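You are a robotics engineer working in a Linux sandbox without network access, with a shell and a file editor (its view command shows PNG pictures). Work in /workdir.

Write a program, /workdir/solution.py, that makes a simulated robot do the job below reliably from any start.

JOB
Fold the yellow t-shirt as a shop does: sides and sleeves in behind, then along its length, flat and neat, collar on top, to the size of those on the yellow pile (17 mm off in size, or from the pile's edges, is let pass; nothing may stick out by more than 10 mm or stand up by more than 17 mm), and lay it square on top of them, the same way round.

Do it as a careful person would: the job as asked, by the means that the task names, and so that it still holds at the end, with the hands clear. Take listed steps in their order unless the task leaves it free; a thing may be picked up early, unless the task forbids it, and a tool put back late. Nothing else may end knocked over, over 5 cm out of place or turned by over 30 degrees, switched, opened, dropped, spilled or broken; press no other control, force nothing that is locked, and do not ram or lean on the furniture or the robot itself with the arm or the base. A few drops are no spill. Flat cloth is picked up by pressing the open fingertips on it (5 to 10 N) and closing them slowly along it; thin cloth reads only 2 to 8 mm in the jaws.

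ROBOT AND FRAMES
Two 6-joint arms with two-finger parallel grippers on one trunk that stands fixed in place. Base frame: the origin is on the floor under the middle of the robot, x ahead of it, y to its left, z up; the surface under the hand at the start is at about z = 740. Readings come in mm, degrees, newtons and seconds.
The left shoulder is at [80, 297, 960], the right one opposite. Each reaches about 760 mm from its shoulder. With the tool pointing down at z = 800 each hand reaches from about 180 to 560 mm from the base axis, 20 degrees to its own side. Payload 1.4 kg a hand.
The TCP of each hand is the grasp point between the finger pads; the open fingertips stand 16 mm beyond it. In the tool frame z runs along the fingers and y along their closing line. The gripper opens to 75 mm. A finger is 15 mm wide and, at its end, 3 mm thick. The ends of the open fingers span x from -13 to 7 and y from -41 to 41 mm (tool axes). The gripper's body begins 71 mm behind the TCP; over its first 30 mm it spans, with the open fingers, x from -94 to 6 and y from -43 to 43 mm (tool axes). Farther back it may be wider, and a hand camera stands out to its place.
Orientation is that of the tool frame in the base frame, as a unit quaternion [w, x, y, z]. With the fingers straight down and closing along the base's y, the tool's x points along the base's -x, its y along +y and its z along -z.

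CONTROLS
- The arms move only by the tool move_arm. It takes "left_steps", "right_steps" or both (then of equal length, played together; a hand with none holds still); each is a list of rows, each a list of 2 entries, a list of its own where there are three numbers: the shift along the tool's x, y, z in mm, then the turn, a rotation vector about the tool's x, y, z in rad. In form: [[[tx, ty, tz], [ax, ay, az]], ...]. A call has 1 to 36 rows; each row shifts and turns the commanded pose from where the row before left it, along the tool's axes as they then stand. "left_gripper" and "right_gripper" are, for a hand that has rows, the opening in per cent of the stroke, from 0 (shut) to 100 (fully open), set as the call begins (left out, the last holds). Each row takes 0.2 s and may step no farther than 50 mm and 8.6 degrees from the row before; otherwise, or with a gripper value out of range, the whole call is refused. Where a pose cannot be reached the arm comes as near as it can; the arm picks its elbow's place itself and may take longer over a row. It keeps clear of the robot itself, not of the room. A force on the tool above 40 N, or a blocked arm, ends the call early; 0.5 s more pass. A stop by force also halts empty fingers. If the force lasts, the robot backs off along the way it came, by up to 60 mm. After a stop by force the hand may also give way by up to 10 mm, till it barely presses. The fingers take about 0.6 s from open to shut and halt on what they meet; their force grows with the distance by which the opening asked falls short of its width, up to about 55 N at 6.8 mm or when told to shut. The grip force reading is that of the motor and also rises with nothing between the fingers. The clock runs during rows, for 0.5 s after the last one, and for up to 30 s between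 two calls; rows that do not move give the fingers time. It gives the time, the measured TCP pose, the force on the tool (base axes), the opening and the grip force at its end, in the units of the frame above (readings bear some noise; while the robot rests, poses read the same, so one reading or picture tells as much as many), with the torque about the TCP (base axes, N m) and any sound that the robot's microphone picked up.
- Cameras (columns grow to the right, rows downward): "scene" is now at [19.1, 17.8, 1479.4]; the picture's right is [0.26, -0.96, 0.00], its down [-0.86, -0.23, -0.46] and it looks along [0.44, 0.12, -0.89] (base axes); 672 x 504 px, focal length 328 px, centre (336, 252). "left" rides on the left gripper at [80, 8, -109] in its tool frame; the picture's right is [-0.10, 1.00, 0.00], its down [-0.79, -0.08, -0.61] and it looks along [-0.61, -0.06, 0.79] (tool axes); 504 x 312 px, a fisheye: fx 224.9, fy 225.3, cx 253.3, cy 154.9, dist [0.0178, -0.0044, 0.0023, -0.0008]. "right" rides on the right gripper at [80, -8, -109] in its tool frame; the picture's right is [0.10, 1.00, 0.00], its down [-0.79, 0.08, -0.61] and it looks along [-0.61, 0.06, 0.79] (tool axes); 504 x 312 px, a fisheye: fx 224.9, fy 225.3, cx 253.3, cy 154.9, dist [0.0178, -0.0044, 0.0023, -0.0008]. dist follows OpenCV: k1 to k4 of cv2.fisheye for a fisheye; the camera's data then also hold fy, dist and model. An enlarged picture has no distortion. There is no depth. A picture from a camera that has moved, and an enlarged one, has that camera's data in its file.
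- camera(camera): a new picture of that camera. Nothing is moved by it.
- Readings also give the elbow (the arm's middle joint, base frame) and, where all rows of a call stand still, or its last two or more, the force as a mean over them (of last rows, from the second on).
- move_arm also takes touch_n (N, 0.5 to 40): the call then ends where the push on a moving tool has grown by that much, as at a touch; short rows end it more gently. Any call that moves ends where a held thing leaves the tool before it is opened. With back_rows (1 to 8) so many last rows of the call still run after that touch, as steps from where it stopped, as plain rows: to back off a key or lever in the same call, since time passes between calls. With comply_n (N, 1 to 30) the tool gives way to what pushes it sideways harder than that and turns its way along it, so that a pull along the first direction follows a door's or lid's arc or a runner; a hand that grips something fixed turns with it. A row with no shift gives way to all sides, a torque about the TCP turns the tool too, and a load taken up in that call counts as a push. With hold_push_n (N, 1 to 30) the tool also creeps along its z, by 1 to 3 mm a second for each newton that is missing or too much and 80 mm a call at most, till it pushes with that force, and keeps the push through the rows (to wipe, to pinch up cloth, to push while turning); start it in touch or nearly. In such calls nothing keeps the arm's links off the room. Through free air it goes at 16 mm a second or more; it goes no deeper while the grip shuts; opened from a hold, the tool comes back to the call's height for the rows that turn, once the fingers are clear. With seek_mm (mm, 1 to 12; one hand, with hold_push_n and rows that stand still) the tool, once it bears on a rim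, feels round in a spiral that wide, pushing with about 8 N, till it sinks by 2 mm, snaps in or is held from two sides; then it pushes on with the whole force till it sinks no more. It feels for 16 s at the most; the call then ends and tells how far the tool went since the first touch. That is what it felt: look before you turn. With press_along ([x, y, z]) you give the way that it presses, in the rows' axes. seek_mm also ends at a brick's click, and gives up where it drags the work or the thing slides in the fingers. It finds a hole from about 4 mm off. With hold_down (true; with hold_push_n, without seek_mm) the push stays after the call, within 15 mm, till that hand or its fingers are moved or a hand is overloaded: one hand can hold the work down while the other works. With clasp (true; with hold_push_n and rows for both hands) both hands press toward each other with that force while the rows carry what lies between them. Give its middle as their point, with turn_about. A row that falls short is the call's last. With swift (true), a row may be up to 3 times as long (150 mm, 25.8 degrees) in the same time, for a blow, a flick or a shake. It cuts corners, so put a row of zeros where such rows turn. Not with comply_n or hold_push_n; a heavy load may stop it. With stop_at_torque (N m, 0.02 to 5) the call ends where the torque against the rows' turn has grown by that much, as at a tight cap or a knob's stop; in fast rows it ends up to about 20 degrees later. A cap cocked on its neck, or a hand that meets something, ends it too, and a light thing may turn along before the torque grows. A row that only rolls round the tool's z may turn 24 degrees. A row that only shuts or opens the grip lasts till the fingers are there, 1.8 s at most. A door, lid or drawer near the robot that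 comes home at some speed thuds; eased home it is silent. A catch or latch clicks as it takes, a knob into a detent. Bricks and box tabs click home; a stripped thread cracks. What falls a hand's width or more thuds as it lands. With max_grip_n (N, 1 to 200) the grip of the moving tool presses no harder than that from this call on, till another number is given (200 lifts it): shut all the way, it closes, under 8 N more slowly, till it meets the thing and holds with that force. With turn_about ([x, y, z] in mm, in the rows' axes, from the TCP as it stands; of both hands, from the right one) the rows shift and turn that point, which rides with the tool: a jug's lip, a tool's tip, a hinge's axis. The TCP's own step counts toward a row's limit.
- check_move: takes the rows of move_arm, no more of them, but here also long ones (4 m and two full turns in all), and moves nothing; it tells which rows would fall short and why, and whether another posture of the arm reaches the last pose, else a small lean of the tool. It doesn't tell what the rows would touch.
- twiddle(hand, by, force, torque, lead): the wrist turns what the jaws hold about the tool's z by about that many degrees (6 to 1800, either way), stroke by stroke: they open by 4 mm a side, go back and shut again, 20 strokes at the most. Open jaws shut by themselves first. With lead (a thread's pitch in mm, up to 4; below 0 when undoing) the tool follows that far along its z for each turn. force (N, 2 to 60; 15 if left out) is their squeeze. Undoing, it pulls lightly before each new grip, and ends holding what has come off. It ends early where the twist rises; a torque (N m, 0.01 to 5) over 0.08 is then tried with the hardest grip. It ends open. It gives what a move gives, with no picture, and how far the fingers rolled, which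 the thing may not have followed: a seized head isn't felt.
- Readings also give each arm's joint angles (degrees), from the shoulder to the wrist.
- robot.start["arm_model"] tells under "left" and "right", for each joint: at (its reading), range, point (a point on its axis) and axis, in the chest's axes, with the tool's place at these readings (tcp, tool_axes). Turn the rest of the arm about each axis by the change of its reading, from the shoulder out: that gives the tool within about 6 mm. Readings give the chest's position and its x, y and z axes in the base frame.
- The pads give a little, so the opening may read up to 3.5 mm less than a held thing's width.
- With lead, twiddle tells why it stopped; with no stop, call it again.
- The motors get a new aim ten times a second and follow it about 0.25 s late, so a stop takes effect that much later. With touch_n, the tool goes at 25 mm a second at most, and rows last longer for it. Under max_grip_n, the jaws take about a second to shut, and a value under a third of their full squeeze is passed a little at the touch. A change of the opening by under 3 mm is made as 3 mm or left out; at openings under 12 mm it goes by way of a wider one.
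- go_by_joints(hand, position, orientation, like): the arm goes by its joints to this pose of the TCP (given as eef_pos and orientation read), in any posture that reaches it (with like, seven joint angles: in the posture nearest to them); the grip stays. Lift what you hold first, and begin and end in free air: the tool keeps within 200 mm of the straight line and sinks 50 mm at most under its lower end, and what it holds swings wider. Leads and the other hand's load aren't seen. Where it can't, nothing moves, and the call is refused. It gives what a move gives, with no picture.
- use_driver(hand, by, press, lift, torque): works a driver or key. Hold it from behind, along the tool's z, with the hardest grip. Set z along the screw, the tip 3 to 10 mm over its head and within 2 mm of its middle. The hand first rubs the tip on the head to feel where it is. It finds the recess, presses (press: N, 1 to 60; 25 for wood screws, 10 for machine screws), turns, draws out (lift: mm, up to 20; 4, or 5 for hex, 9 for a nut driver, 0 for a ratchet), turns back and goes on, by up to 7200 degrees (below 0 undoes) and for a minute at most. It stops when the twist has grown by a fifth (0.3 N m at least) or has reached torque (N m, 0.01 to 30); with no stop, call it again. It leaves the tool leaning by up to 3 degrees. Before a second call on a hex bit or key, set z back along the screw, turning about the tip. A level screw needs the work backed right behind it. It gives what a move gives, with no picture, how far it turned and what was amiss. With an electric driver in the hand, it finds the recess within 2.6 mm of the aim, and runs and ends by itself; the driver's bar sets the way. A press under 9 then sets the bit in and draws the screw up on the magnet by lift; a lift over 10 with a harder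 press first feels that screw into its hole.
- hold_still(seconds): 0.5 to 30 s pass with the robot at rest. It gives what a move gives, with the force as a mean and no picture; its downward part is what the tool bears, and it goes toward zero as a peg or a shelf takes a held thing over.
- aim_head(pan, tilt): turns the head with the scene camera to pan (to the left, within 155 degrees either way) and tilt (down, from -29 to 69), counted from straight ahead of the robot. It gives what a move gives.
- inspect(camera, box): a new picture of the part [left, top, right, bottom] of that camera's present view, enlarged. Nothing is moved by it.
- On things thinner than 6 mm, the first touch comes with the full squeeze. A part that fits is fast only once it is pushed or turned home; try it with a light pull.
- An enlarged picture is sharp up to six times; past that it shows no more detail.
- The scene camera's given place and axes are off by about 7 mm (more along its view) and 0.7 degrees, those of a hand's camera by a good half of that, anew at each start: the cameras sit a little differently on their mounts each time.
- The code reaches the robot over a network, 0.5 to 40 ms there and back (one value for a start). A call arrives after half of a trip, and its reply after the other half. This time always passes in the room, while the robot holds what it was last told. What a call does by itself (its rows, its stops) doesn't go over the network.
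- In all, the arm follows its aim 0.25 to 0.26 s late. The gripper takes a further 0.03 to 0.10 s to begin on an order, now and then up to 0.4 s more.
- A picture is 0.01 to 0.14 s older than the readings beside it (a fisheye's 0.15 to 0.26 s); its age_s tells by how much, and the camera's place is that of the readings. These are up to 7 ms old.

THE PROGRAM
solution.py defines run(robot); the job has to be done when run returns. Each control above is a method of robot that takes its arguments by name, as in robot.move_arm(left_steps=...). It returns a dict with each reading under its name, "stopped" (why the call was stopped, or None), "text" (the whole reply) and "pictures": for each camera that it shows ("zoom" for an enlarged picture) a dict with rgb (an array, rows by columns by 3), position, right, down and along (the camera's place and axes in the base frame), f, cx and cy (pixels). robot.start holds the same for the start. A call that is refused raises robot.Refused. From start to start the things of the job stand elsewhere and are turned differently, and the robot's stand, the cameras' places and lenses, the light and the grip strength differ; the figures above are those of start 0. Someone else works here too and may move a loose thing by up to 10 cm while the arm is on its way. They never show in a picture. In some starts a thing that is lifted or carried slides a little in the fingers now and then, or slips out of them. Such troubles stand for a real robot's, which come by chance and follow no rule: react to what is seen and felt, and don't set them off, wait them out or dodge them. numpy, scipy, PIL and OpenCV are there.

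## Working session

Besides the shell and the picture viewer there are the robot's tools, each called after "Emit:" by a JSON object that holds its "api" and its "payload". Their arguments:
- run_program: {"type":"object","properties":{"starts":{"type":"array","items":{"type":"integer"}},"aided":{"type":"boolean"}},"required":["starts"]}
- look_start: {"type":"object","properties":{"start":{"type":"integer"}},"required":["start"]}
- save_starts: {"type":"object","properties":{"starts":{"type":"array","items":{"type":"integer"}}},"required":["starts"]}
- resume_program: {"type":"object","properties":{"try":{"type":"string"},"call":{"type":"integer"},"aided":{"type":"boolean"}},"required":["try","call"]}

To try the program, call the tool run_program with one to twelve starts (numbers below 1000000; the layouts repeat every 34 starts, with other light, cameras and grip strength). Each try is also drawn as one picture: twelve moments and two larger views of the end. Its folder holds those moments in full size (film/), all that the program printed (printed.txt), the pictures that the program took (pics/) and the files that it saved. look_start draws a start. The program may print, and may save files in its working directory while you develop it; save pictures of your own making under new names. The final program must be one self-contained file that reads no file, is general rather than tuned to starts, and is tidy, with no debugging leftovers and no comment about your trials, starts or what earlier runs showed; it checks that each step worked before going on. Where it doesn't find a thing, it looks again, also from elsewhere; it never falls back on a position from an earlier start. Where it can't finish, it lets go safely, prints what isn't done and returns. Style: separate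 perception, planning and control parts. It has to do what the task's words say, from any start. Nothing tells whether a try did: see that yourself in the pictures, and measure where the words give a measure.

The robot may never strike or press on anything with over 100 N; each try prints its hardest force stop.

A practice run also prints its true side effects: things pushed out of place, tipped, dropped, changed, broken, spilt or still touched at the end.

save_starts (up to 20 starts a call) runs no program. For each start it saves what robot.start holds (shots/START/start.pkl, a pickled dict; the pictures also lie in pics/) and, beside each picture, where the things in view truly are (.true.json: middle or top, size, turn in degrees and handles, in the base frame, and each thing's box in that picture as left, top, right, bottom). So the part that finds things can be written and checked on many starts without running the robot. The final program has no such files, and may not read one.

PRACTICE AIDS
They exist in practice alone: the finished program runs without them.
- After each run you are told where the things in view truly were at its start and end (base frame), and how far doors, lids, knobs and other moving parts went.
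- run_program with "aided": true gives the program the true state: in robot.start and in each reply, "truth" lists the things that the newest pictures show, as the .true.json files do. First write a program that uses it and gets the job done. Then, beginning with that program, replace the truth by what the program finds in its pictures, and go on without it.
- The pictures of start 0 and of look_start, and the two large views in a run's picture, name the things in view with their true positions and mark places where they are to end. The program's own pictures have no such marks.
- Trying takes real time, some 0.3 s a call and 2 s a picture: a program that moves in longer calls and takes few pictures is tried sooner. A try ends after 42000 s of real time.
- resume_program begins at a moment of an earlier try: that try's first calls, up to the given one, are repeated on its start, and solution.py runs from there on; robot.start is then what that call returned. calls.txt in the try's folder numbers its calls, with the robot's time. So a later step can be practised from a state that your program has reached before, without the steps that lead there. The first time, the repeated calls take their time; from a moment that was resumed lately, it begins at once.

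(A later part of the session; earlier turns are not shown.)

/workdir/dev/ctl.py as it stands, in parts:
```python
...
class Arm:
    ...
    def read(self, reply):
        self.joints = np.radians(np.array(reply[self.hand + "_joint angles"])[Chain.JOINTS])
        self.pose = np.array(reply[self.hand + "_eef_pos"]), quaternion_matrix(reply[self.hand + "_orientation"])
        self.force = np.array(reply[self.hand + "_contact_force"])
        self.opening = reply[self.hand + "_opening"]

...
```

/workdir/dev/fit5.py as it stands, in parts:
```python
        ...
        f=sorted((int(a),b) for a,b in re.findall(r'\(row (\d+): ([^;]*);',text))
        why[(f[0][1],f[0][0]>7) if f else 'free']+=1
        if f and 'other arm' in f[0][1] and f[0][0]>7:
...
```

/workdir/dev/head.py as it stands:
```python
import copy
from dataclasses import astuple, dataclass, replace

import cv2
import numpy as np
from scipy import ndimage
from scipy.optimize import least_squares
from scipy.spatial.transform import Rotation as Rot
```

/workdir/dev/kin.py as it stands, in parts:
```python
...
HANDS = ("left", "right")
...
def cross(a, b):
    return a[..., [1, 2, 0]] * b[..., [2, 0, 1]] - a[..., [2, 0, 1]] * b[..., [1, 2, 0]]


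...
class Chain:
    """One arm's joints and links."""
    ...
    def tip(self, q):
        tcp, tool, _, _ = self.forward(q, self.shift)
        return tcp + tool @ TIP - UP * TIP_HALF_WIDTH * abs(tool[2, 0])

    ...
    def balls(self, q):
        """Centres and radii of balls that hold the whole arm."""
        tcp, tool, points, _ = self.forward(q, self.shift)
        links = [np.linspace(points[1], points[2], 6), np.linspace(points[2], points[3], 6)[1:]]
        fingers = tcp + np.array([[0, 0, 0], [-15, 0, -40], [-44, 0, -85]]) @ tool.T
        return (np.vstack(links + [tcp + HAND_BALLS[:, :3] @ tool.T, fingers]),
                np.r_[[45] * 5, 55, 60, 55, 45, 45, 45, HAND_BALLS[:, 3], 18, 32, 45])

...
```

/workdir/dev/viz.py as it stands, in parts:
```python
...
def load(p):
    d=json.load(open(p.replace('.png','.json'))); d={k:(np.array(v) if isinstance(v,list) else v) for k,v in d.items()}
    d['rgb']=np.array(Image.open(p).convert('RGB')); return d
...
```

```bash
cd /workdir/dev; cat > fit6.py <<'E'
exec(open('t2.py').read().split("if __name__")[0]+open('kin.py').read())
B,FREE=pickle.load(open('coll.pkl','rb'))
def frames(f):
    tcp,tool,p,a=f; O=[];M=[]
    for i,x in ((1,p[2]-p[1]),(2,p[3]-p[2]),(3,p[4]-p[3])):
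        x=x/np.linalg.norm(x); y=a[1]; O.append(p[i]); M.append(np.c_[x,y,np.cross(x,y)])
    return np.array(O+[tcp]),np.array(M+[tool])
D={h:[np.array(z) for z in zip(*[frames(b[h]) for b in B+FREE])] for h in HANDS}; n=len(B)
# link, x, y, z, r
init=np.array([[0,x,0,0,50] for x in (0,66,132,198,264)]+[[1,x,0,z,55] for x,z in ((0,0),(50,25),(100,30),(150,20),(200,10),(252,0))]+[[2,42,0,0,50],[2,84,0,0,45]]+
 [[3,80,0,-109,30],[3,40,0,-115,20],[3,-80,30,-85,20],[3,-5,30,-85,20],[3,-44,0,-140,45],[3,0,15,0,15],[3,-15,20,-40,22],[3,-44,0,-85,40]],float)
L=init[:,0].astype(int); pair=init[:,2]!=0
def cents(P,h):
    P=np.vstack([P,P[pair]*(1,-1,1,1)]); l=np.r_[L,L[pair]]
    O,M=D[h]; return O[:,l]+np.einsum('nkij,kj->nki',M[:,l],P[:,:3]),P[:,3]
free=np.ones((len(init),4),bool); free[~pair,1]=False
def gap(x,soft=3,who=False):
    P=init[:,1:].copy(); P[free]=x
    (a,r),(b,_)=cents(P,'left'),cents(P,'right')
    d=(np.linalg.norm(a[:,:,None]-b[:,None],axis=3)-r[:,None]-r[None]).reshape(len(a),-1); m=d.min(1)
    if who: return d.argmin(1)//len(r),d.argmin(1)%len(r)
    return m-soft*np.log(np.exp(-(d-m[:,None])/soft).sum(1)) if soft else m
x0=init[:,1:][free]
def res(x,soft):
    g=gap(x,soft); return np.r_[g[:n],np.minimum(g[n:],0),(x-x0)*.25]
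x=x0
for soft in (3,1): x=least_squares(res,x,args=(soft,),loss='soft_l1',f_scale=6,max_nfev=14).x
g=gap(x,0); print(np.percentile(g[:n],[0,1,5,25,50,75,95,99,100]),np.percentile(g[n:],[0,1,5]))
P=init[:,1:].copy(); P[free]=x; cnt=np.bincount(np.concatenate([w[:n] for w in gap(x,who=True)]))
for l,p,c in zip(L,P,cnt): print(l,p.round(),c)
E
time python3 fit6.py
```

```text
[-25.8 -20.1 -13.   -4.    1.7   8.7  18.7  26.6  40.5] [-27.2 -23.2 -14.5]
0 [ 0.  0. -0. 50.] 0
0 [ 74.   0. -42.  57.] 4
0 [124.   0.   5.  40.] 0
0 [190.   0.  12.  34.] 2
0 [316.   0. -42.  26.] 14
1 [43.  0. 12. 21.] 0
1 [53.  0.  2. 27.] 13
1 [88.  0. 91. 54.] 29
1 [191.   0.  10.  20.] 52
1 [235.   0. -27.  13.] 45
1 [287.   0. -46.  21.] 114
2 [57.  0. 83. 12.] 106
2 [125.   0.  52.  20.] 417
3 [  68.    0. -155.   19.] 61
3 [  20.    0. -123.    4.] 34
3 [-131.   81.  -48.   10.] 87
3 [-17. 140. -61.  12.] 47
3 [ -60.    0. -154.   14.] 96
3 [-28. 110.   3.  16.] 52
3 [-16. 109. -39. -58.] 0
3 [ 33.   0. -73.  11.] 71
real	0m31.450s
user	0m28.584s
sys	0m4.976s
```

```bash
cd /workdir/dev; cat > fit7.py <<'E'
exec(open('t2.py').read().split("if __name__")[0]+open('kin.py').read())
import re,collections
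R=[]
for s in (0,1,2):
    d=pickle.load(open(f'../runs/009_start{s}/data.pkl','rb')); C={h:Chain(d['start'],h) for h in HANDS}
    for way,text in d['data']:
        f=sorted((int(a),h,b) for h,a,b in re.findall(r'(left|right) hand would fall short[^(]*\(row (\d+): ([^;]*);',text))
        mv=''.join(h[0] for h in HANDS if abs(way[-1][h][0]-way[-2][h][0])>1e-6)
        i=f[0][0]-1 if f else None
        if f and not('other arm' in f[0][2] and i>6): continue
        qs={h:(way[i][h]+way[i-1][h])/2 if f else way[-1][h] for h in HANDS}
        (a,ra),(b,rb)=[C[h].balls(qs[h]) for h in HANDS]; D=np.linalg.norm(a[:,None]-b[None],axis=2)-ra[:,None]-rb[None]
        step=max(np.linalg.norm(C[h].tip(way[-1][h])-C[h].tip(way[-2][h])) for h in HANDS)
        R.append((mv,f[0][1] if f else 'free',D.min(),np.unravel_index(D.argmin(),D.shape),step,s))
for mv in ('l','r','lr'):
    for who in ('left','right','free'):
        g=[r[2] for r in R if r[0]==mv and r[1]==who]
        if g: print(mv,who,len(g),np.percentile(g,[0,10,50,90,100]))
print(np.percentile([r[4] for r in R],[10,50,90]))
c=collections.defaultdict(list)
for r in R: c[tuple(sorted(map(int,r[3])))].append((r[2],r[1]!='free'))
for k,v in sorted(c.items(),key=lambda kv:-len(kv[1]))[:22]:
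    v=np.array(v); b=v[v[:,1]==1,0]; print(k,len(v),len(b),np.percentile(b,[0,25,50,75,100]) if len(b) else '')
E
python3 fit7.py
```

```text
l left 295 [-32.6 -17.    5.6  37.6  65.3]
l free 92 [-34.5 -29.2 -24.1 -20.9 -20.2]
r right 300 [-27.8 -18.1   2.9  31.7  68. ]
r free 100 [-36.6 -32.  -24.4 -21.1 -20. ]
lr left 73 [-20.5 -14.2   8.2  38.   50.4]
lr right 51 [-23.7 -15.7  10.3  31.8  61.5]
lr free 260 [-35.5 -29.5 -24.4 -20.7 -20. ]
[ 4.4  7.1 10.6]
(11, 21) 99 23 [-21.1 -14.8   2.8   6.   26.5]
(14, 21) 75 45 [-20.6  -9.6   4.2  15.7  43.9]
(13, 17) 64 53 [-24.5   0.6   8.3  22.3  50.4]
(18, 18) 64 39 [-14.6  13.1  22.5  28.6  44.1]
(13, 21) 62 29 [-24.3 -15.3  -4.4   7.1  18.5]
(14, 17) 56 39 [-13.8  -4.4   7.2  20.3  45.6]
(11, 20) 39 10 [-19.   -4.9   8.5  23.7  30.8]
(17, 18) 38 28 [-12.3  14.1  27.4  41.7  55.9]
(14, 18) 37 30 [-25.7  -5.7   6.5  15.7  56.5]
(11, 17) 37 24 [-27.6 -16.6  -3.9   7.1  45.2]
(7, 18) 30 23 [-20.4   0.7   9.6  17.8  35.9]
(13, 18) 28 23 [-23.3  -1.2   7.2  20.1  61.5]
(21, 21) 27 12 [-20.1 -18.7 -14.9 -11.4  19.7]
(15, 21) 24 15 [-26.   -8.9  10.5  17.7  31.5]
(16, 21) 22 14 [-27.  -17.3 -14.4  -7.6   9.4]
(9, 18) 21 17 [19.1 30.6 36.2 38.7 48.7]
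(10, 18) 19 9 [-10.   15.4  28.8  39.3  49.1]
(20, 21) 19 7 [-23.7 -15.2  -9.   -0.8   5.8]
(7, 10) 18 2 [-12.7  -6.2   0.3   6.7  13.2]
(14, 20) 18 13 [-18.2 -11.3  -9.   10.8  51.4]
(11, 13) 18 7 [-20.2   0.4  13.5  18.4  23.2]
(6, 10) 17 11 [-20.1 -17.8 -16.2  -7.8  14.5]
```

```bash
cd /workdir/dev; python3 - <<'E'
s=open('fit5.py').read()
s=s.replace("        why[(f[0]","        if all(abs(way[-1][h][0]-way[-2][h][0])>1e-6 for h in HANDS) and not f: continue\n        why[(f[0]")
open('fit5.py','w').write(s)
E
python3 fit5.py | head -2; sed -i 's/(x-x0)\*.25/(x-x0)*.15/; s/max_nfev=14/max_nfev=25/' fit6.py; python3 fit6.py
```

```text
Counter({('the arm would meet the other arm', True): 719, 'free': 192, ("the arm would meet the robot's body", False): 10, ("the arm would meet the robot's body", True): 4})
[-32.6 -20.1  -8.3   5.4  19.6  43.7  68. ]
[-21.9 -11.2  -7.3  -2.6   0.1   2.9   8.8  13.8  23.7] [-14.1  -8.   -3.9]
0 [ 0.  0. -0. 50.] 0
0 [65.  0.  2. 44.] 0
0 [132.   0.  -0.  50.] 0
0 [201.   0.  -1.  48.] 3
0 [280.   0.   2.  60.] 17
1 [-4.  0.  6. 48.] 0
1 [61.  0. 26. 46.] 1
1 [31.  0. 58. 85.] 28
1 [162.   0. -12.  18.] 34
1 [211.   0.  18.  42.] 54
1 [250.   0. -22.  39.] 54
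2 [14.  0. -2. 49.] 196
2 [96.  0. 24. 35.] 599
3 [  88.    0. -127.    9.] 30
3 [  37.    0. -179.  -11.] 7
3 [-85.  53. -64.  15.] 111
3 [ -5.  79. -48.  -4.] 8
3 [ -46.    0. -159.   32.] 115
3 [-2. 71.  4.  4.] 12
3 [-23.  39. -21.   6.] 13
3 [ 18.   0. -48.  10.] 16
```

```bash
cd /workdir; ls dev runs; wc -l dev/*.py
```

```text
dev:
base.py
coll.pkl
ctl.py
ctl0.py
dbg.py
fake.py
fit1.py
fit2.py
fit3.py
fit4.py
fit5.py
fit6.py
fit7.py
head.py
kin.py
mk.sh
p2.py
p3.py
p4.py
p5.py
p6.py
per.py
probe1.py
reach.py
t1.py
t2.py
t3.py
t4.py
t5.py
t6.py
t7.py
t8.py
tops.py
viz.py

runs:
002_start1
004_start0
005_start0
006_start25
006_start26
006_start33
007_start0
007_start1
007_start2
007_start3
007_start4
007_start6
007_start7
007_start8
008_start1
008_start105
008_start142
008_start181
008_start227
008_start242
008_start303
008_start334
008_start347
008_start407
008_start43
008_start80
009_start0
009_start1
009_start2
   49 dev/base.py
  255 dev/ctl.py
   78 dev/ctl0.py
   24 dev/dbg.py
   34 dev/fake.py
   25 dev/fit1.py
   26 dev/fit2.py
   22 dev/fit3.py
   14 dev/fit4.py
   21 dev/fit5.py
   30 dev/fit6.py
   23 dev/fit7.py
    8 dev/head.py
  143 dev/kin.py
   21 dev/p2.py
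   22 dev/p3.py
   23 dev/p4.py
  137 dev/p5.py
   41 dev/p6.py
  307 dev/per.py
   20 dev/probe1.py
   17 dev/reach.py
   19 dev/t1.py
   21 dev/t2.py
   19 dev/t3.py
   22 dev/t4.py
    8 dev/t5.py
   10 dev/t6.py
   26 dev/t7.py
    6 dev/t8.py
   15 dev/tops.py
   54 dev/viz.py
 1540 total
```

```bash
cd /workdir/dev; cat head.py per.py
```

```text
import copy
from dataclasses import astuple, dataclass, replace

import cv2
import numpy as np
from scipy import ndimage
from scipy.optimize import least_squares
from scipy.spatial.transform import Rotation as Rot

# ---------------------------------------------------------------- perception

TABLE_Z = 740.0
CLOTH_Z = 742.0


class Camera:
    """A picture with its lens and its pose in the base frame."""

    def __init__(self, picture):
        self.rgb = picture["rgb"]
        self.position = np.array(picture["position"], float)
        axes = np.array([picture["right"], picture["down"], picture["along"]], float).T
        self.axes = Rot.from_matrix(axes).as_matrix()
        self.focal = np.array([picture["f"], picture.get("fy", picture["f"])], float)
        self.centre = np.array([picture["cx"], picture["cy"]], float) - 0.5
        self.dist = np.array(picture["dist"]) if picture.get("model") == "fisheye" else None

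    def moved(self, change, pivot=None):
        """The camera shifted by change[:3] (mm) and turned by change[3:] (rad) about the pivot."""
        other = copy.copy(self)
        turn = Rot.from_rotvec(change[3:]).as_matrix()
        pivot = self.position if pivot is None else pivot
        other.position = pivot + turn @ (self.position - pivot) + change[:3]
        other.axes = turn @ self.axes
        return other

    def _bend(self, angle):
        return 1 + sum(k * angle ** (2 * i + 2) for i, k in enumerate(self.dist))

    def project(self, points):
        local = (np.asarray(points, float) - self.position) @ self.axes
        if self.dist is None:
            return self.centre + self.focal * local[..., :2] / local[..., 2:]
        radius = np.linalg.norm(local[..., :2], axis=-1, keepdims=True) + 1e-9
        angle = np.arctan2(radius, local[..., 2:])
        return self.centre + self.focal * local[..., :2] / radius * angle * self._bend(angle)

    def local_rays(self, pixels):
        flat = (np.asarray(pixels, float) - self.centre) / self.focal
        if self.dist is None:
            rays = np.concatenate([flat, np.ones_like(flat[..., :1])], -1)
            return rays / np.linalg.norm(rays, axis=-1, keepdims=True)
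        radius = np.linalg.norm(flat, axis=-1, keepdims=True) + 1e-9
        angle = radius
        for _ in range(5):
            angle = radius / self._bend(angle)
        return np.concatenate([flat / radius * np.sin(angle), np.cos(angle)], -1)

    def hit(self, local_rays, z):
        """Where rays meet the level plane at height z."""
        rays = local_rays @ self.axes.T
        return self.position[:2] + rays[..., :2] * (z - self.position[2]) / np.minimum(rays[..., 2:], -0.02)


def yellowness(rgb):
    """Green against blue with the tone curve undone, so that sun and shade read alike."""
    level = cv2.GaussianBlur(rgb.astype(np.float32), (0, 0), 0.8)
    light = np.log((level + 6) / (268 - level))
    return light[..., 1] - light[..., 2]


class Grid:
    """A view from above: rows run against x, columns against y."""

    def __init__(self, x_range=(60, 960), y_range=(-760, 700), cell=1.5):
        self.x1, self.y1, self.cell = x_range[1], y_range[1], cell
        self.xy = np.stack(np.meshgrid(np.arange(x_range[1], x_range[0], -cell),
                                       np.arange(y_range[1], y_range[0], -cell), indexing="ij"), -1)

    def index(self, xy):
        """(column, row) of base-frame points."""
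        xy = np.asarray(xy, float)
        return np.stack([self.y1 - xy[..., 1], self.x1 - xy[..., 0]], -1) / self.cell

    def point(self, index):
        index = np.asarray(index, float) * self.cell
        return np.stack([self.x1 - index[..., 1], self.y1 - index[..., 0]], -1)

    def render(self, camera, image, z):
        pixels = camera.project(np.dstack([self.xy, np.full(self.xy.shape[:2], z)])).astype(np.float32)
        return cv2.remap(image, pixels[..., 0], pixels[..., 1], cv2.INTER_LINEAR)

    def fill(self, polygon):
        mask = np.zeros(self.xy.shape[:2], np.uint8)
        cv2.fillPoly(mask, [np.round(self.index(polygon) * 16).astype(np.int32)], 1, shift=4)
        return mask

    def sample(self, image, xy):
        at = self.index(xy)
        return ndimage.map_coordinates(image, [at[..., 1], at[..., 0]], order=1, mode="nearest")

    def distance(self, mask):
        """Signed distance (mm) to the edge of the mask, below zero inside."""
        mask = mask.astype(np.uint8)
        outside = cv2.distanceTransform(1 - mask, cv2.DIST_L2, cv2.DIST_MASK_PRECISE)
        inside = cv2.distanceTransform(mask, cv2.DIST_L2, cv2.DIST_MASK_PRECISE)
        return cv2.GaussianBlur((outside - inside + mask - 0.5) * self.cell, (0, 0), 1.0)


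def direction(degrees):
    return np.array([np.cos(np.radians(degrees)), np.sin(np.radians(degrees))])


class Frame:
    """A place on the table: u runs from hem to collar, v to the left of that."""

    def __init__(self, origin, angle):
        self.origin, self.angle = np.array(origin, float), float(angle)
        self.u, self.v = direction(angle), direction(angle + 90)

    def at(self, u, v):
        return self.origin + np.multiply.outer(u, self.u) + np.multiply.outer(v, self.v)

    def local(self, xy):
        return (np.asarray(xy) - self.origin) @ np.array([self.u, self.v]).T


# Half the outline of the flat shirt, (u, v) in mm from the middle of the hem.
HALF_OUTLINE = np.array([(0, 164.5), (259, 165), (261, 169), (251, 195), (252, 204), (330, 256), (339, 255),
                         (363, 216), (388, 170), (406, 127), (430, 65), (442, 53), (433, 42), (428, 22), (427, 0)])
OUTLINE = np.vstack([HALF_OUTLINE, HALF_OUTLINE[-2::-1] * (1, -1)])


def cloth_level(yellow, where):
    """The yellowness half way between the table's and the cloth's."""
    values = yellow[where]
    level = 0.8
    for _ in range(3):
        if (values > level).sum() < 50 or (values < level).sum() < 50:
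            break
        level = (np.median(values[values > level]) + np.median(values[values < level])) / 2
    return float(np.clip(level, 0.55, 1.15))


def edge_rays(camera):
    """Rays (camera axes) to the places where cloth meets table, leaving out the dark robot."""
    yellow = yellowness(camera.rgb)
    bright = cv2.GaussianBlur(camera.rgb.max(2).astype(np.float32), (0, 0), 0.8)
    level = cloth_level(yellow, bright > 70)
    cloth = yellow > level
    if not (cloth & (bright > 70)).any():
        return np.zeros((0, 3))
    dark = bright < 0.5 * np.percentile(bright[cloth & (bright > 70)], 25)
    usable = ~ndimage.binary_dilation(dark, iterations=4)
    pixels = []
    for axis, (a, b) in enumerate(((np.s_[:, :-1], np.s_[:, 1:]), (np.s_[:-1], np.s_[1:]))):
        rows, columns = np.nonzero((cloth[a] != cloth[b]) & usable[a])
        found = np.c_[columns, rows].astype(float)
        first, second = yellow[a][rows, columns], yellow[b][rows, columns]
        found[:, axis] += (level - first) / (second - first)
        pixels.append(found)
    return camera.local_rays(np.vstack(pixels))


def register(camera, grid, field, prior, pivot=None, z=CLOTH_Z):
    """Move the camera till the cloth edges that it sees lie on those of the distance field.

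    Returns the move, its covariance, and the share and number of edge points that then agree.
    """
    rays = edge_rays(camera)
    rays = rays[(rays @ camera.axes.T)[:, 2] < -0.15]
    rays = rays[np.abs(grid.sample(field, camera.hit(rays, z))) < 80]
    rays = rays[::max(1, len(rays) // 500)]
    change = np.zeros(6)
    if len(rays) < 30:
        return change, prior, 0.0, 0
    steps = np.diag([0.3] * 3 + [0.001] * 3)
    belief = np.linalg.inv(prior)
    for width in (40, 30, 20, 14, 10, 7, 5, 4, 3, 2.5, 2, 2, 2):
        gap = grid.sample(field, camera.moved(change, pivot).hit(rays, z))
        slope = np.array([(grid.sample(field, camera.moved(change + s, pivot).hit(rays, z)) - gap) / s.sum()
                          for s in steps]).T
        noise = np.maximum(np.linalg.norm(slope[:, 3:], axis=1) / camera.focal[0], 1.0)
        weight = 1 / (1 + (gap / noise / width) ** 2) ** 2 / noise ** 2 / (4 * width ** 2)
        normal = slope.T @ (weight[:, None] * slope) + belief
        change -= np.linalg.solve(normal, slope.T @ (weight * gap) + belief @ change)
    agree = np.abs(gap) < 2.5 * noise
    return change, np.linalg.inv(normal), float(agree.mean()), int(agree.sum())


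def fingertip_pixel(camera, expected):
    """The point of the dark finger near the expected pixel, or None where it doesn't stand out."""
    column, row = np.round(expected).astype(int)
    left, top = column - 24, row - 24
    window = cv2.GaussianBlur(camera.rgb.max(2).astype(np.float32), (0, 0), 0.7)[top:top + 60, left:left + 49]
    finger, ground = np.percentile(window[-15:], 10), np.percentile(window[:8], 10)
    if ground < 1.7 * finger + 10:
        return None
    labels, count = ndimage.label(window < (finger + ground) / 2)
    if not labels[-1].any():
        return None
    rows, columns = np.nonzero(labels == np.bincount(labels[-1])[1:].argmax() + 1)
    point = rows <= rows.min() + 2
    if rows.min() < 3 or point.sum() > 24:
        return None
    return np.array([columns[point].mean() + left, rows.min() + top])


class View:
    """What the scene camera shows of the table, seen from above."""

    def __init__(self, cameras, z=CLOTH_Z):
        self.grid, self.cameras = Grid(), cameras
        self.cloth = self.mask(z)

    def image(self, make, z):
        """One top view from all pictures; later, closer ones lie over earlier ones."""
        merged = None
        for camera in self.cameras:
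            layer = self.grid.render(camera, make(camera.rgb), z)
            seen = self.grid.render(camera, np.ones(camera.rgb.shape[:2], np.float32), z) > 0.999
            if merged is None:
                merged = layer
            merged[seen] = layer[seen]
        return merged

    def mask(self, z):
        """Yellow cloth, as if all of it lay at height z."""
        yellow = self.image(yellowness, z)
        colour = cv2.GaussianBlur(self.image(lambda rgb: rgb.astype(np.float32), z), (0, 0), 2)
        lit = colour.max(2) > 45
        mask = (yellow > cloth_level(yellow, lit)) & lit & (colour[..., 1] > 0.56 * colour[..., 0])
        return ndimage.binary_fill_holes(ndimage.binary_opening(mask, iterations=2))

    def blob(self, near, z=None):
        """The patch of cloth that covers most of the given polygon, or None."""
        labels, _ = ndimage.label(self.cloth if z is None else self.mask(z))
        counts = np.bincount(labels[self.grid.fill(near) > 0], minlength=2)[1:]
        return labels == counts.argmax() + 1 if counts.max() > 500 else None

    def contour(self, mask):
        contours, _ = cv2.findContours(mask.astype(np.uint8), cv2.RETR_EXTERNAL, cv2.CHAIN_APPROX_NONE)
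        return self.grid.point(max(contours, key=len)[:, 0])


def find_flat_shirt(view):
    """The frame of the spread-out shirt and the share of its outline that is seen, by template search."""
    grid, step = view.grid, 4
    coarse = cv2.resize(view.cloth.astype(np.float32), None, fx=1 / step, fy=1 / step, interpolation=cv2.INTER_AREA)
    size = 60
    coarse = cv2.copyMakeBorder(coarse, size, size, size, size, cv2.BORDER_CONSTANT) - 0.5
    best = (-np.inf,)
    for angle in range(-180, 180, 4):
        shape = Frame((0, 0), angle).at(OUTLINE[:, 0] - 220, OUTLINE[:, 1])
        body = np.zeros((2 * size + 1, 2 * size + 1), np.uint8)
        cv2.fillPoly(body, [np.round(size - shape[:, ::-1] / (grid.cell * step)).astype(np.int32)], 1)
        rim = cv2.dilate(body, np.ones((7, 7), np.uint8)) - body
        _, score, _, place = cv2.minMaxLoc(cv2.matchTemplate(coarse, body - rim.astype(np.float32), cv2.TM_CCORR))
        best = max(best, (score, angle, place))
    _, angle, place = best
    middle = grid.point((np.array(place) + 0.5) * step)
    return fit_outline(view, Frame(middle - 220 * direction(angle), angle), OUTLINE)


def fit_outline(view, frame, outline, mask=None):
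    """Shift and turn the frame till the outline lies on the cloth's edge; also gives the share that does."""
    field = view.grid.distance(view.cloth if mask is None else mask)
    points = np.vstack([np.linspace(a, b, max(1, int(np.linalg.norm(b - a) / 5)), endpoint=False)
                        for a, b in zip(outline, np.roll(outline, -1, 0))])

    def gaps(x):
        return view.grid.sample(field, Frame(x[:2], x[2]).at(*points.T))

    x = np.r_[frame.origin, frame.angle]
    for width in (12, 4):
        x = least_squares(gaps, x, loss="cauchy", f_scale=width, x_scale=[1, 1, 0.2], diff_step=None).x
    return Frame(x[:2], x[2]), float((np.abs(gaps(x)) < 8).mean())


def patch(view, mask, frame, u_range=(-60, 520), v_range=(-300, 300)):
    """The mask resampled in the frame's own axes, a millimetre a cell, with the u and v of its rows and columns."""
    u, v = np.arange(*u_range, dtype=float), np.arange(*v_range, dtype=float)
    return view.grid.sample(mask.astype(np.float32), frame.at(*np.meshgrid(u, v, indexing="ij"))) > 0.5, u, v


def side_edge(view, mask, frame, side, u_range):
    """u and v along the cloth's left (side 1) or right (side -1) edge."""
    cells, u, v = patch(view, mask, frame, u_range)
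    rows = cells.any(1)
    return u[rows], side * np.where(cells[rows], side * v, -np.inf).max(1)


def end_edge(view, mask, frame, end, v_range):
    """v and u along the cloth's collar-side (end 1) or hem-side (end -1) edge."""
    cells, u, v = patch(view, mask, frame, v_range=v_range)
    columns = cells.any(0)
    return v[columns], end * np.where(cells[:, columns].T, end * u, -np.inf).max(1)


def line_fit(x, y):
    """Slope and offset of a line through the points, little swayed by bumps."""
    fit = np.polyfit(x, y, 1)
    for _ in range(5):
        fit = np.polyfit(x, y, 1, w=1 / np.hypot(1, (y - np.polyval(fit, x)) / 3))
    return fit


def square_up(view, mask, frame, length):
    """The frame moved onto a folded piece: u along its side edges, the origin in the middle of its near end."""
    for _ in range(2):
        left, right = (line_fit(*side_edge(view, mask, frame, side, (20, length - 45))) for side in (1, -1))
        slope, offset = (left + right) / 2
        frame = Frame(frame.at(0, offset), frame.angle + np.degrees(np.arctan(slope)))
        frame = Frame(frame.at(np.median(end_edge(view, mask, frame, -1, (-70, 70))[1]), 0), frame.angle)
    return frame
```

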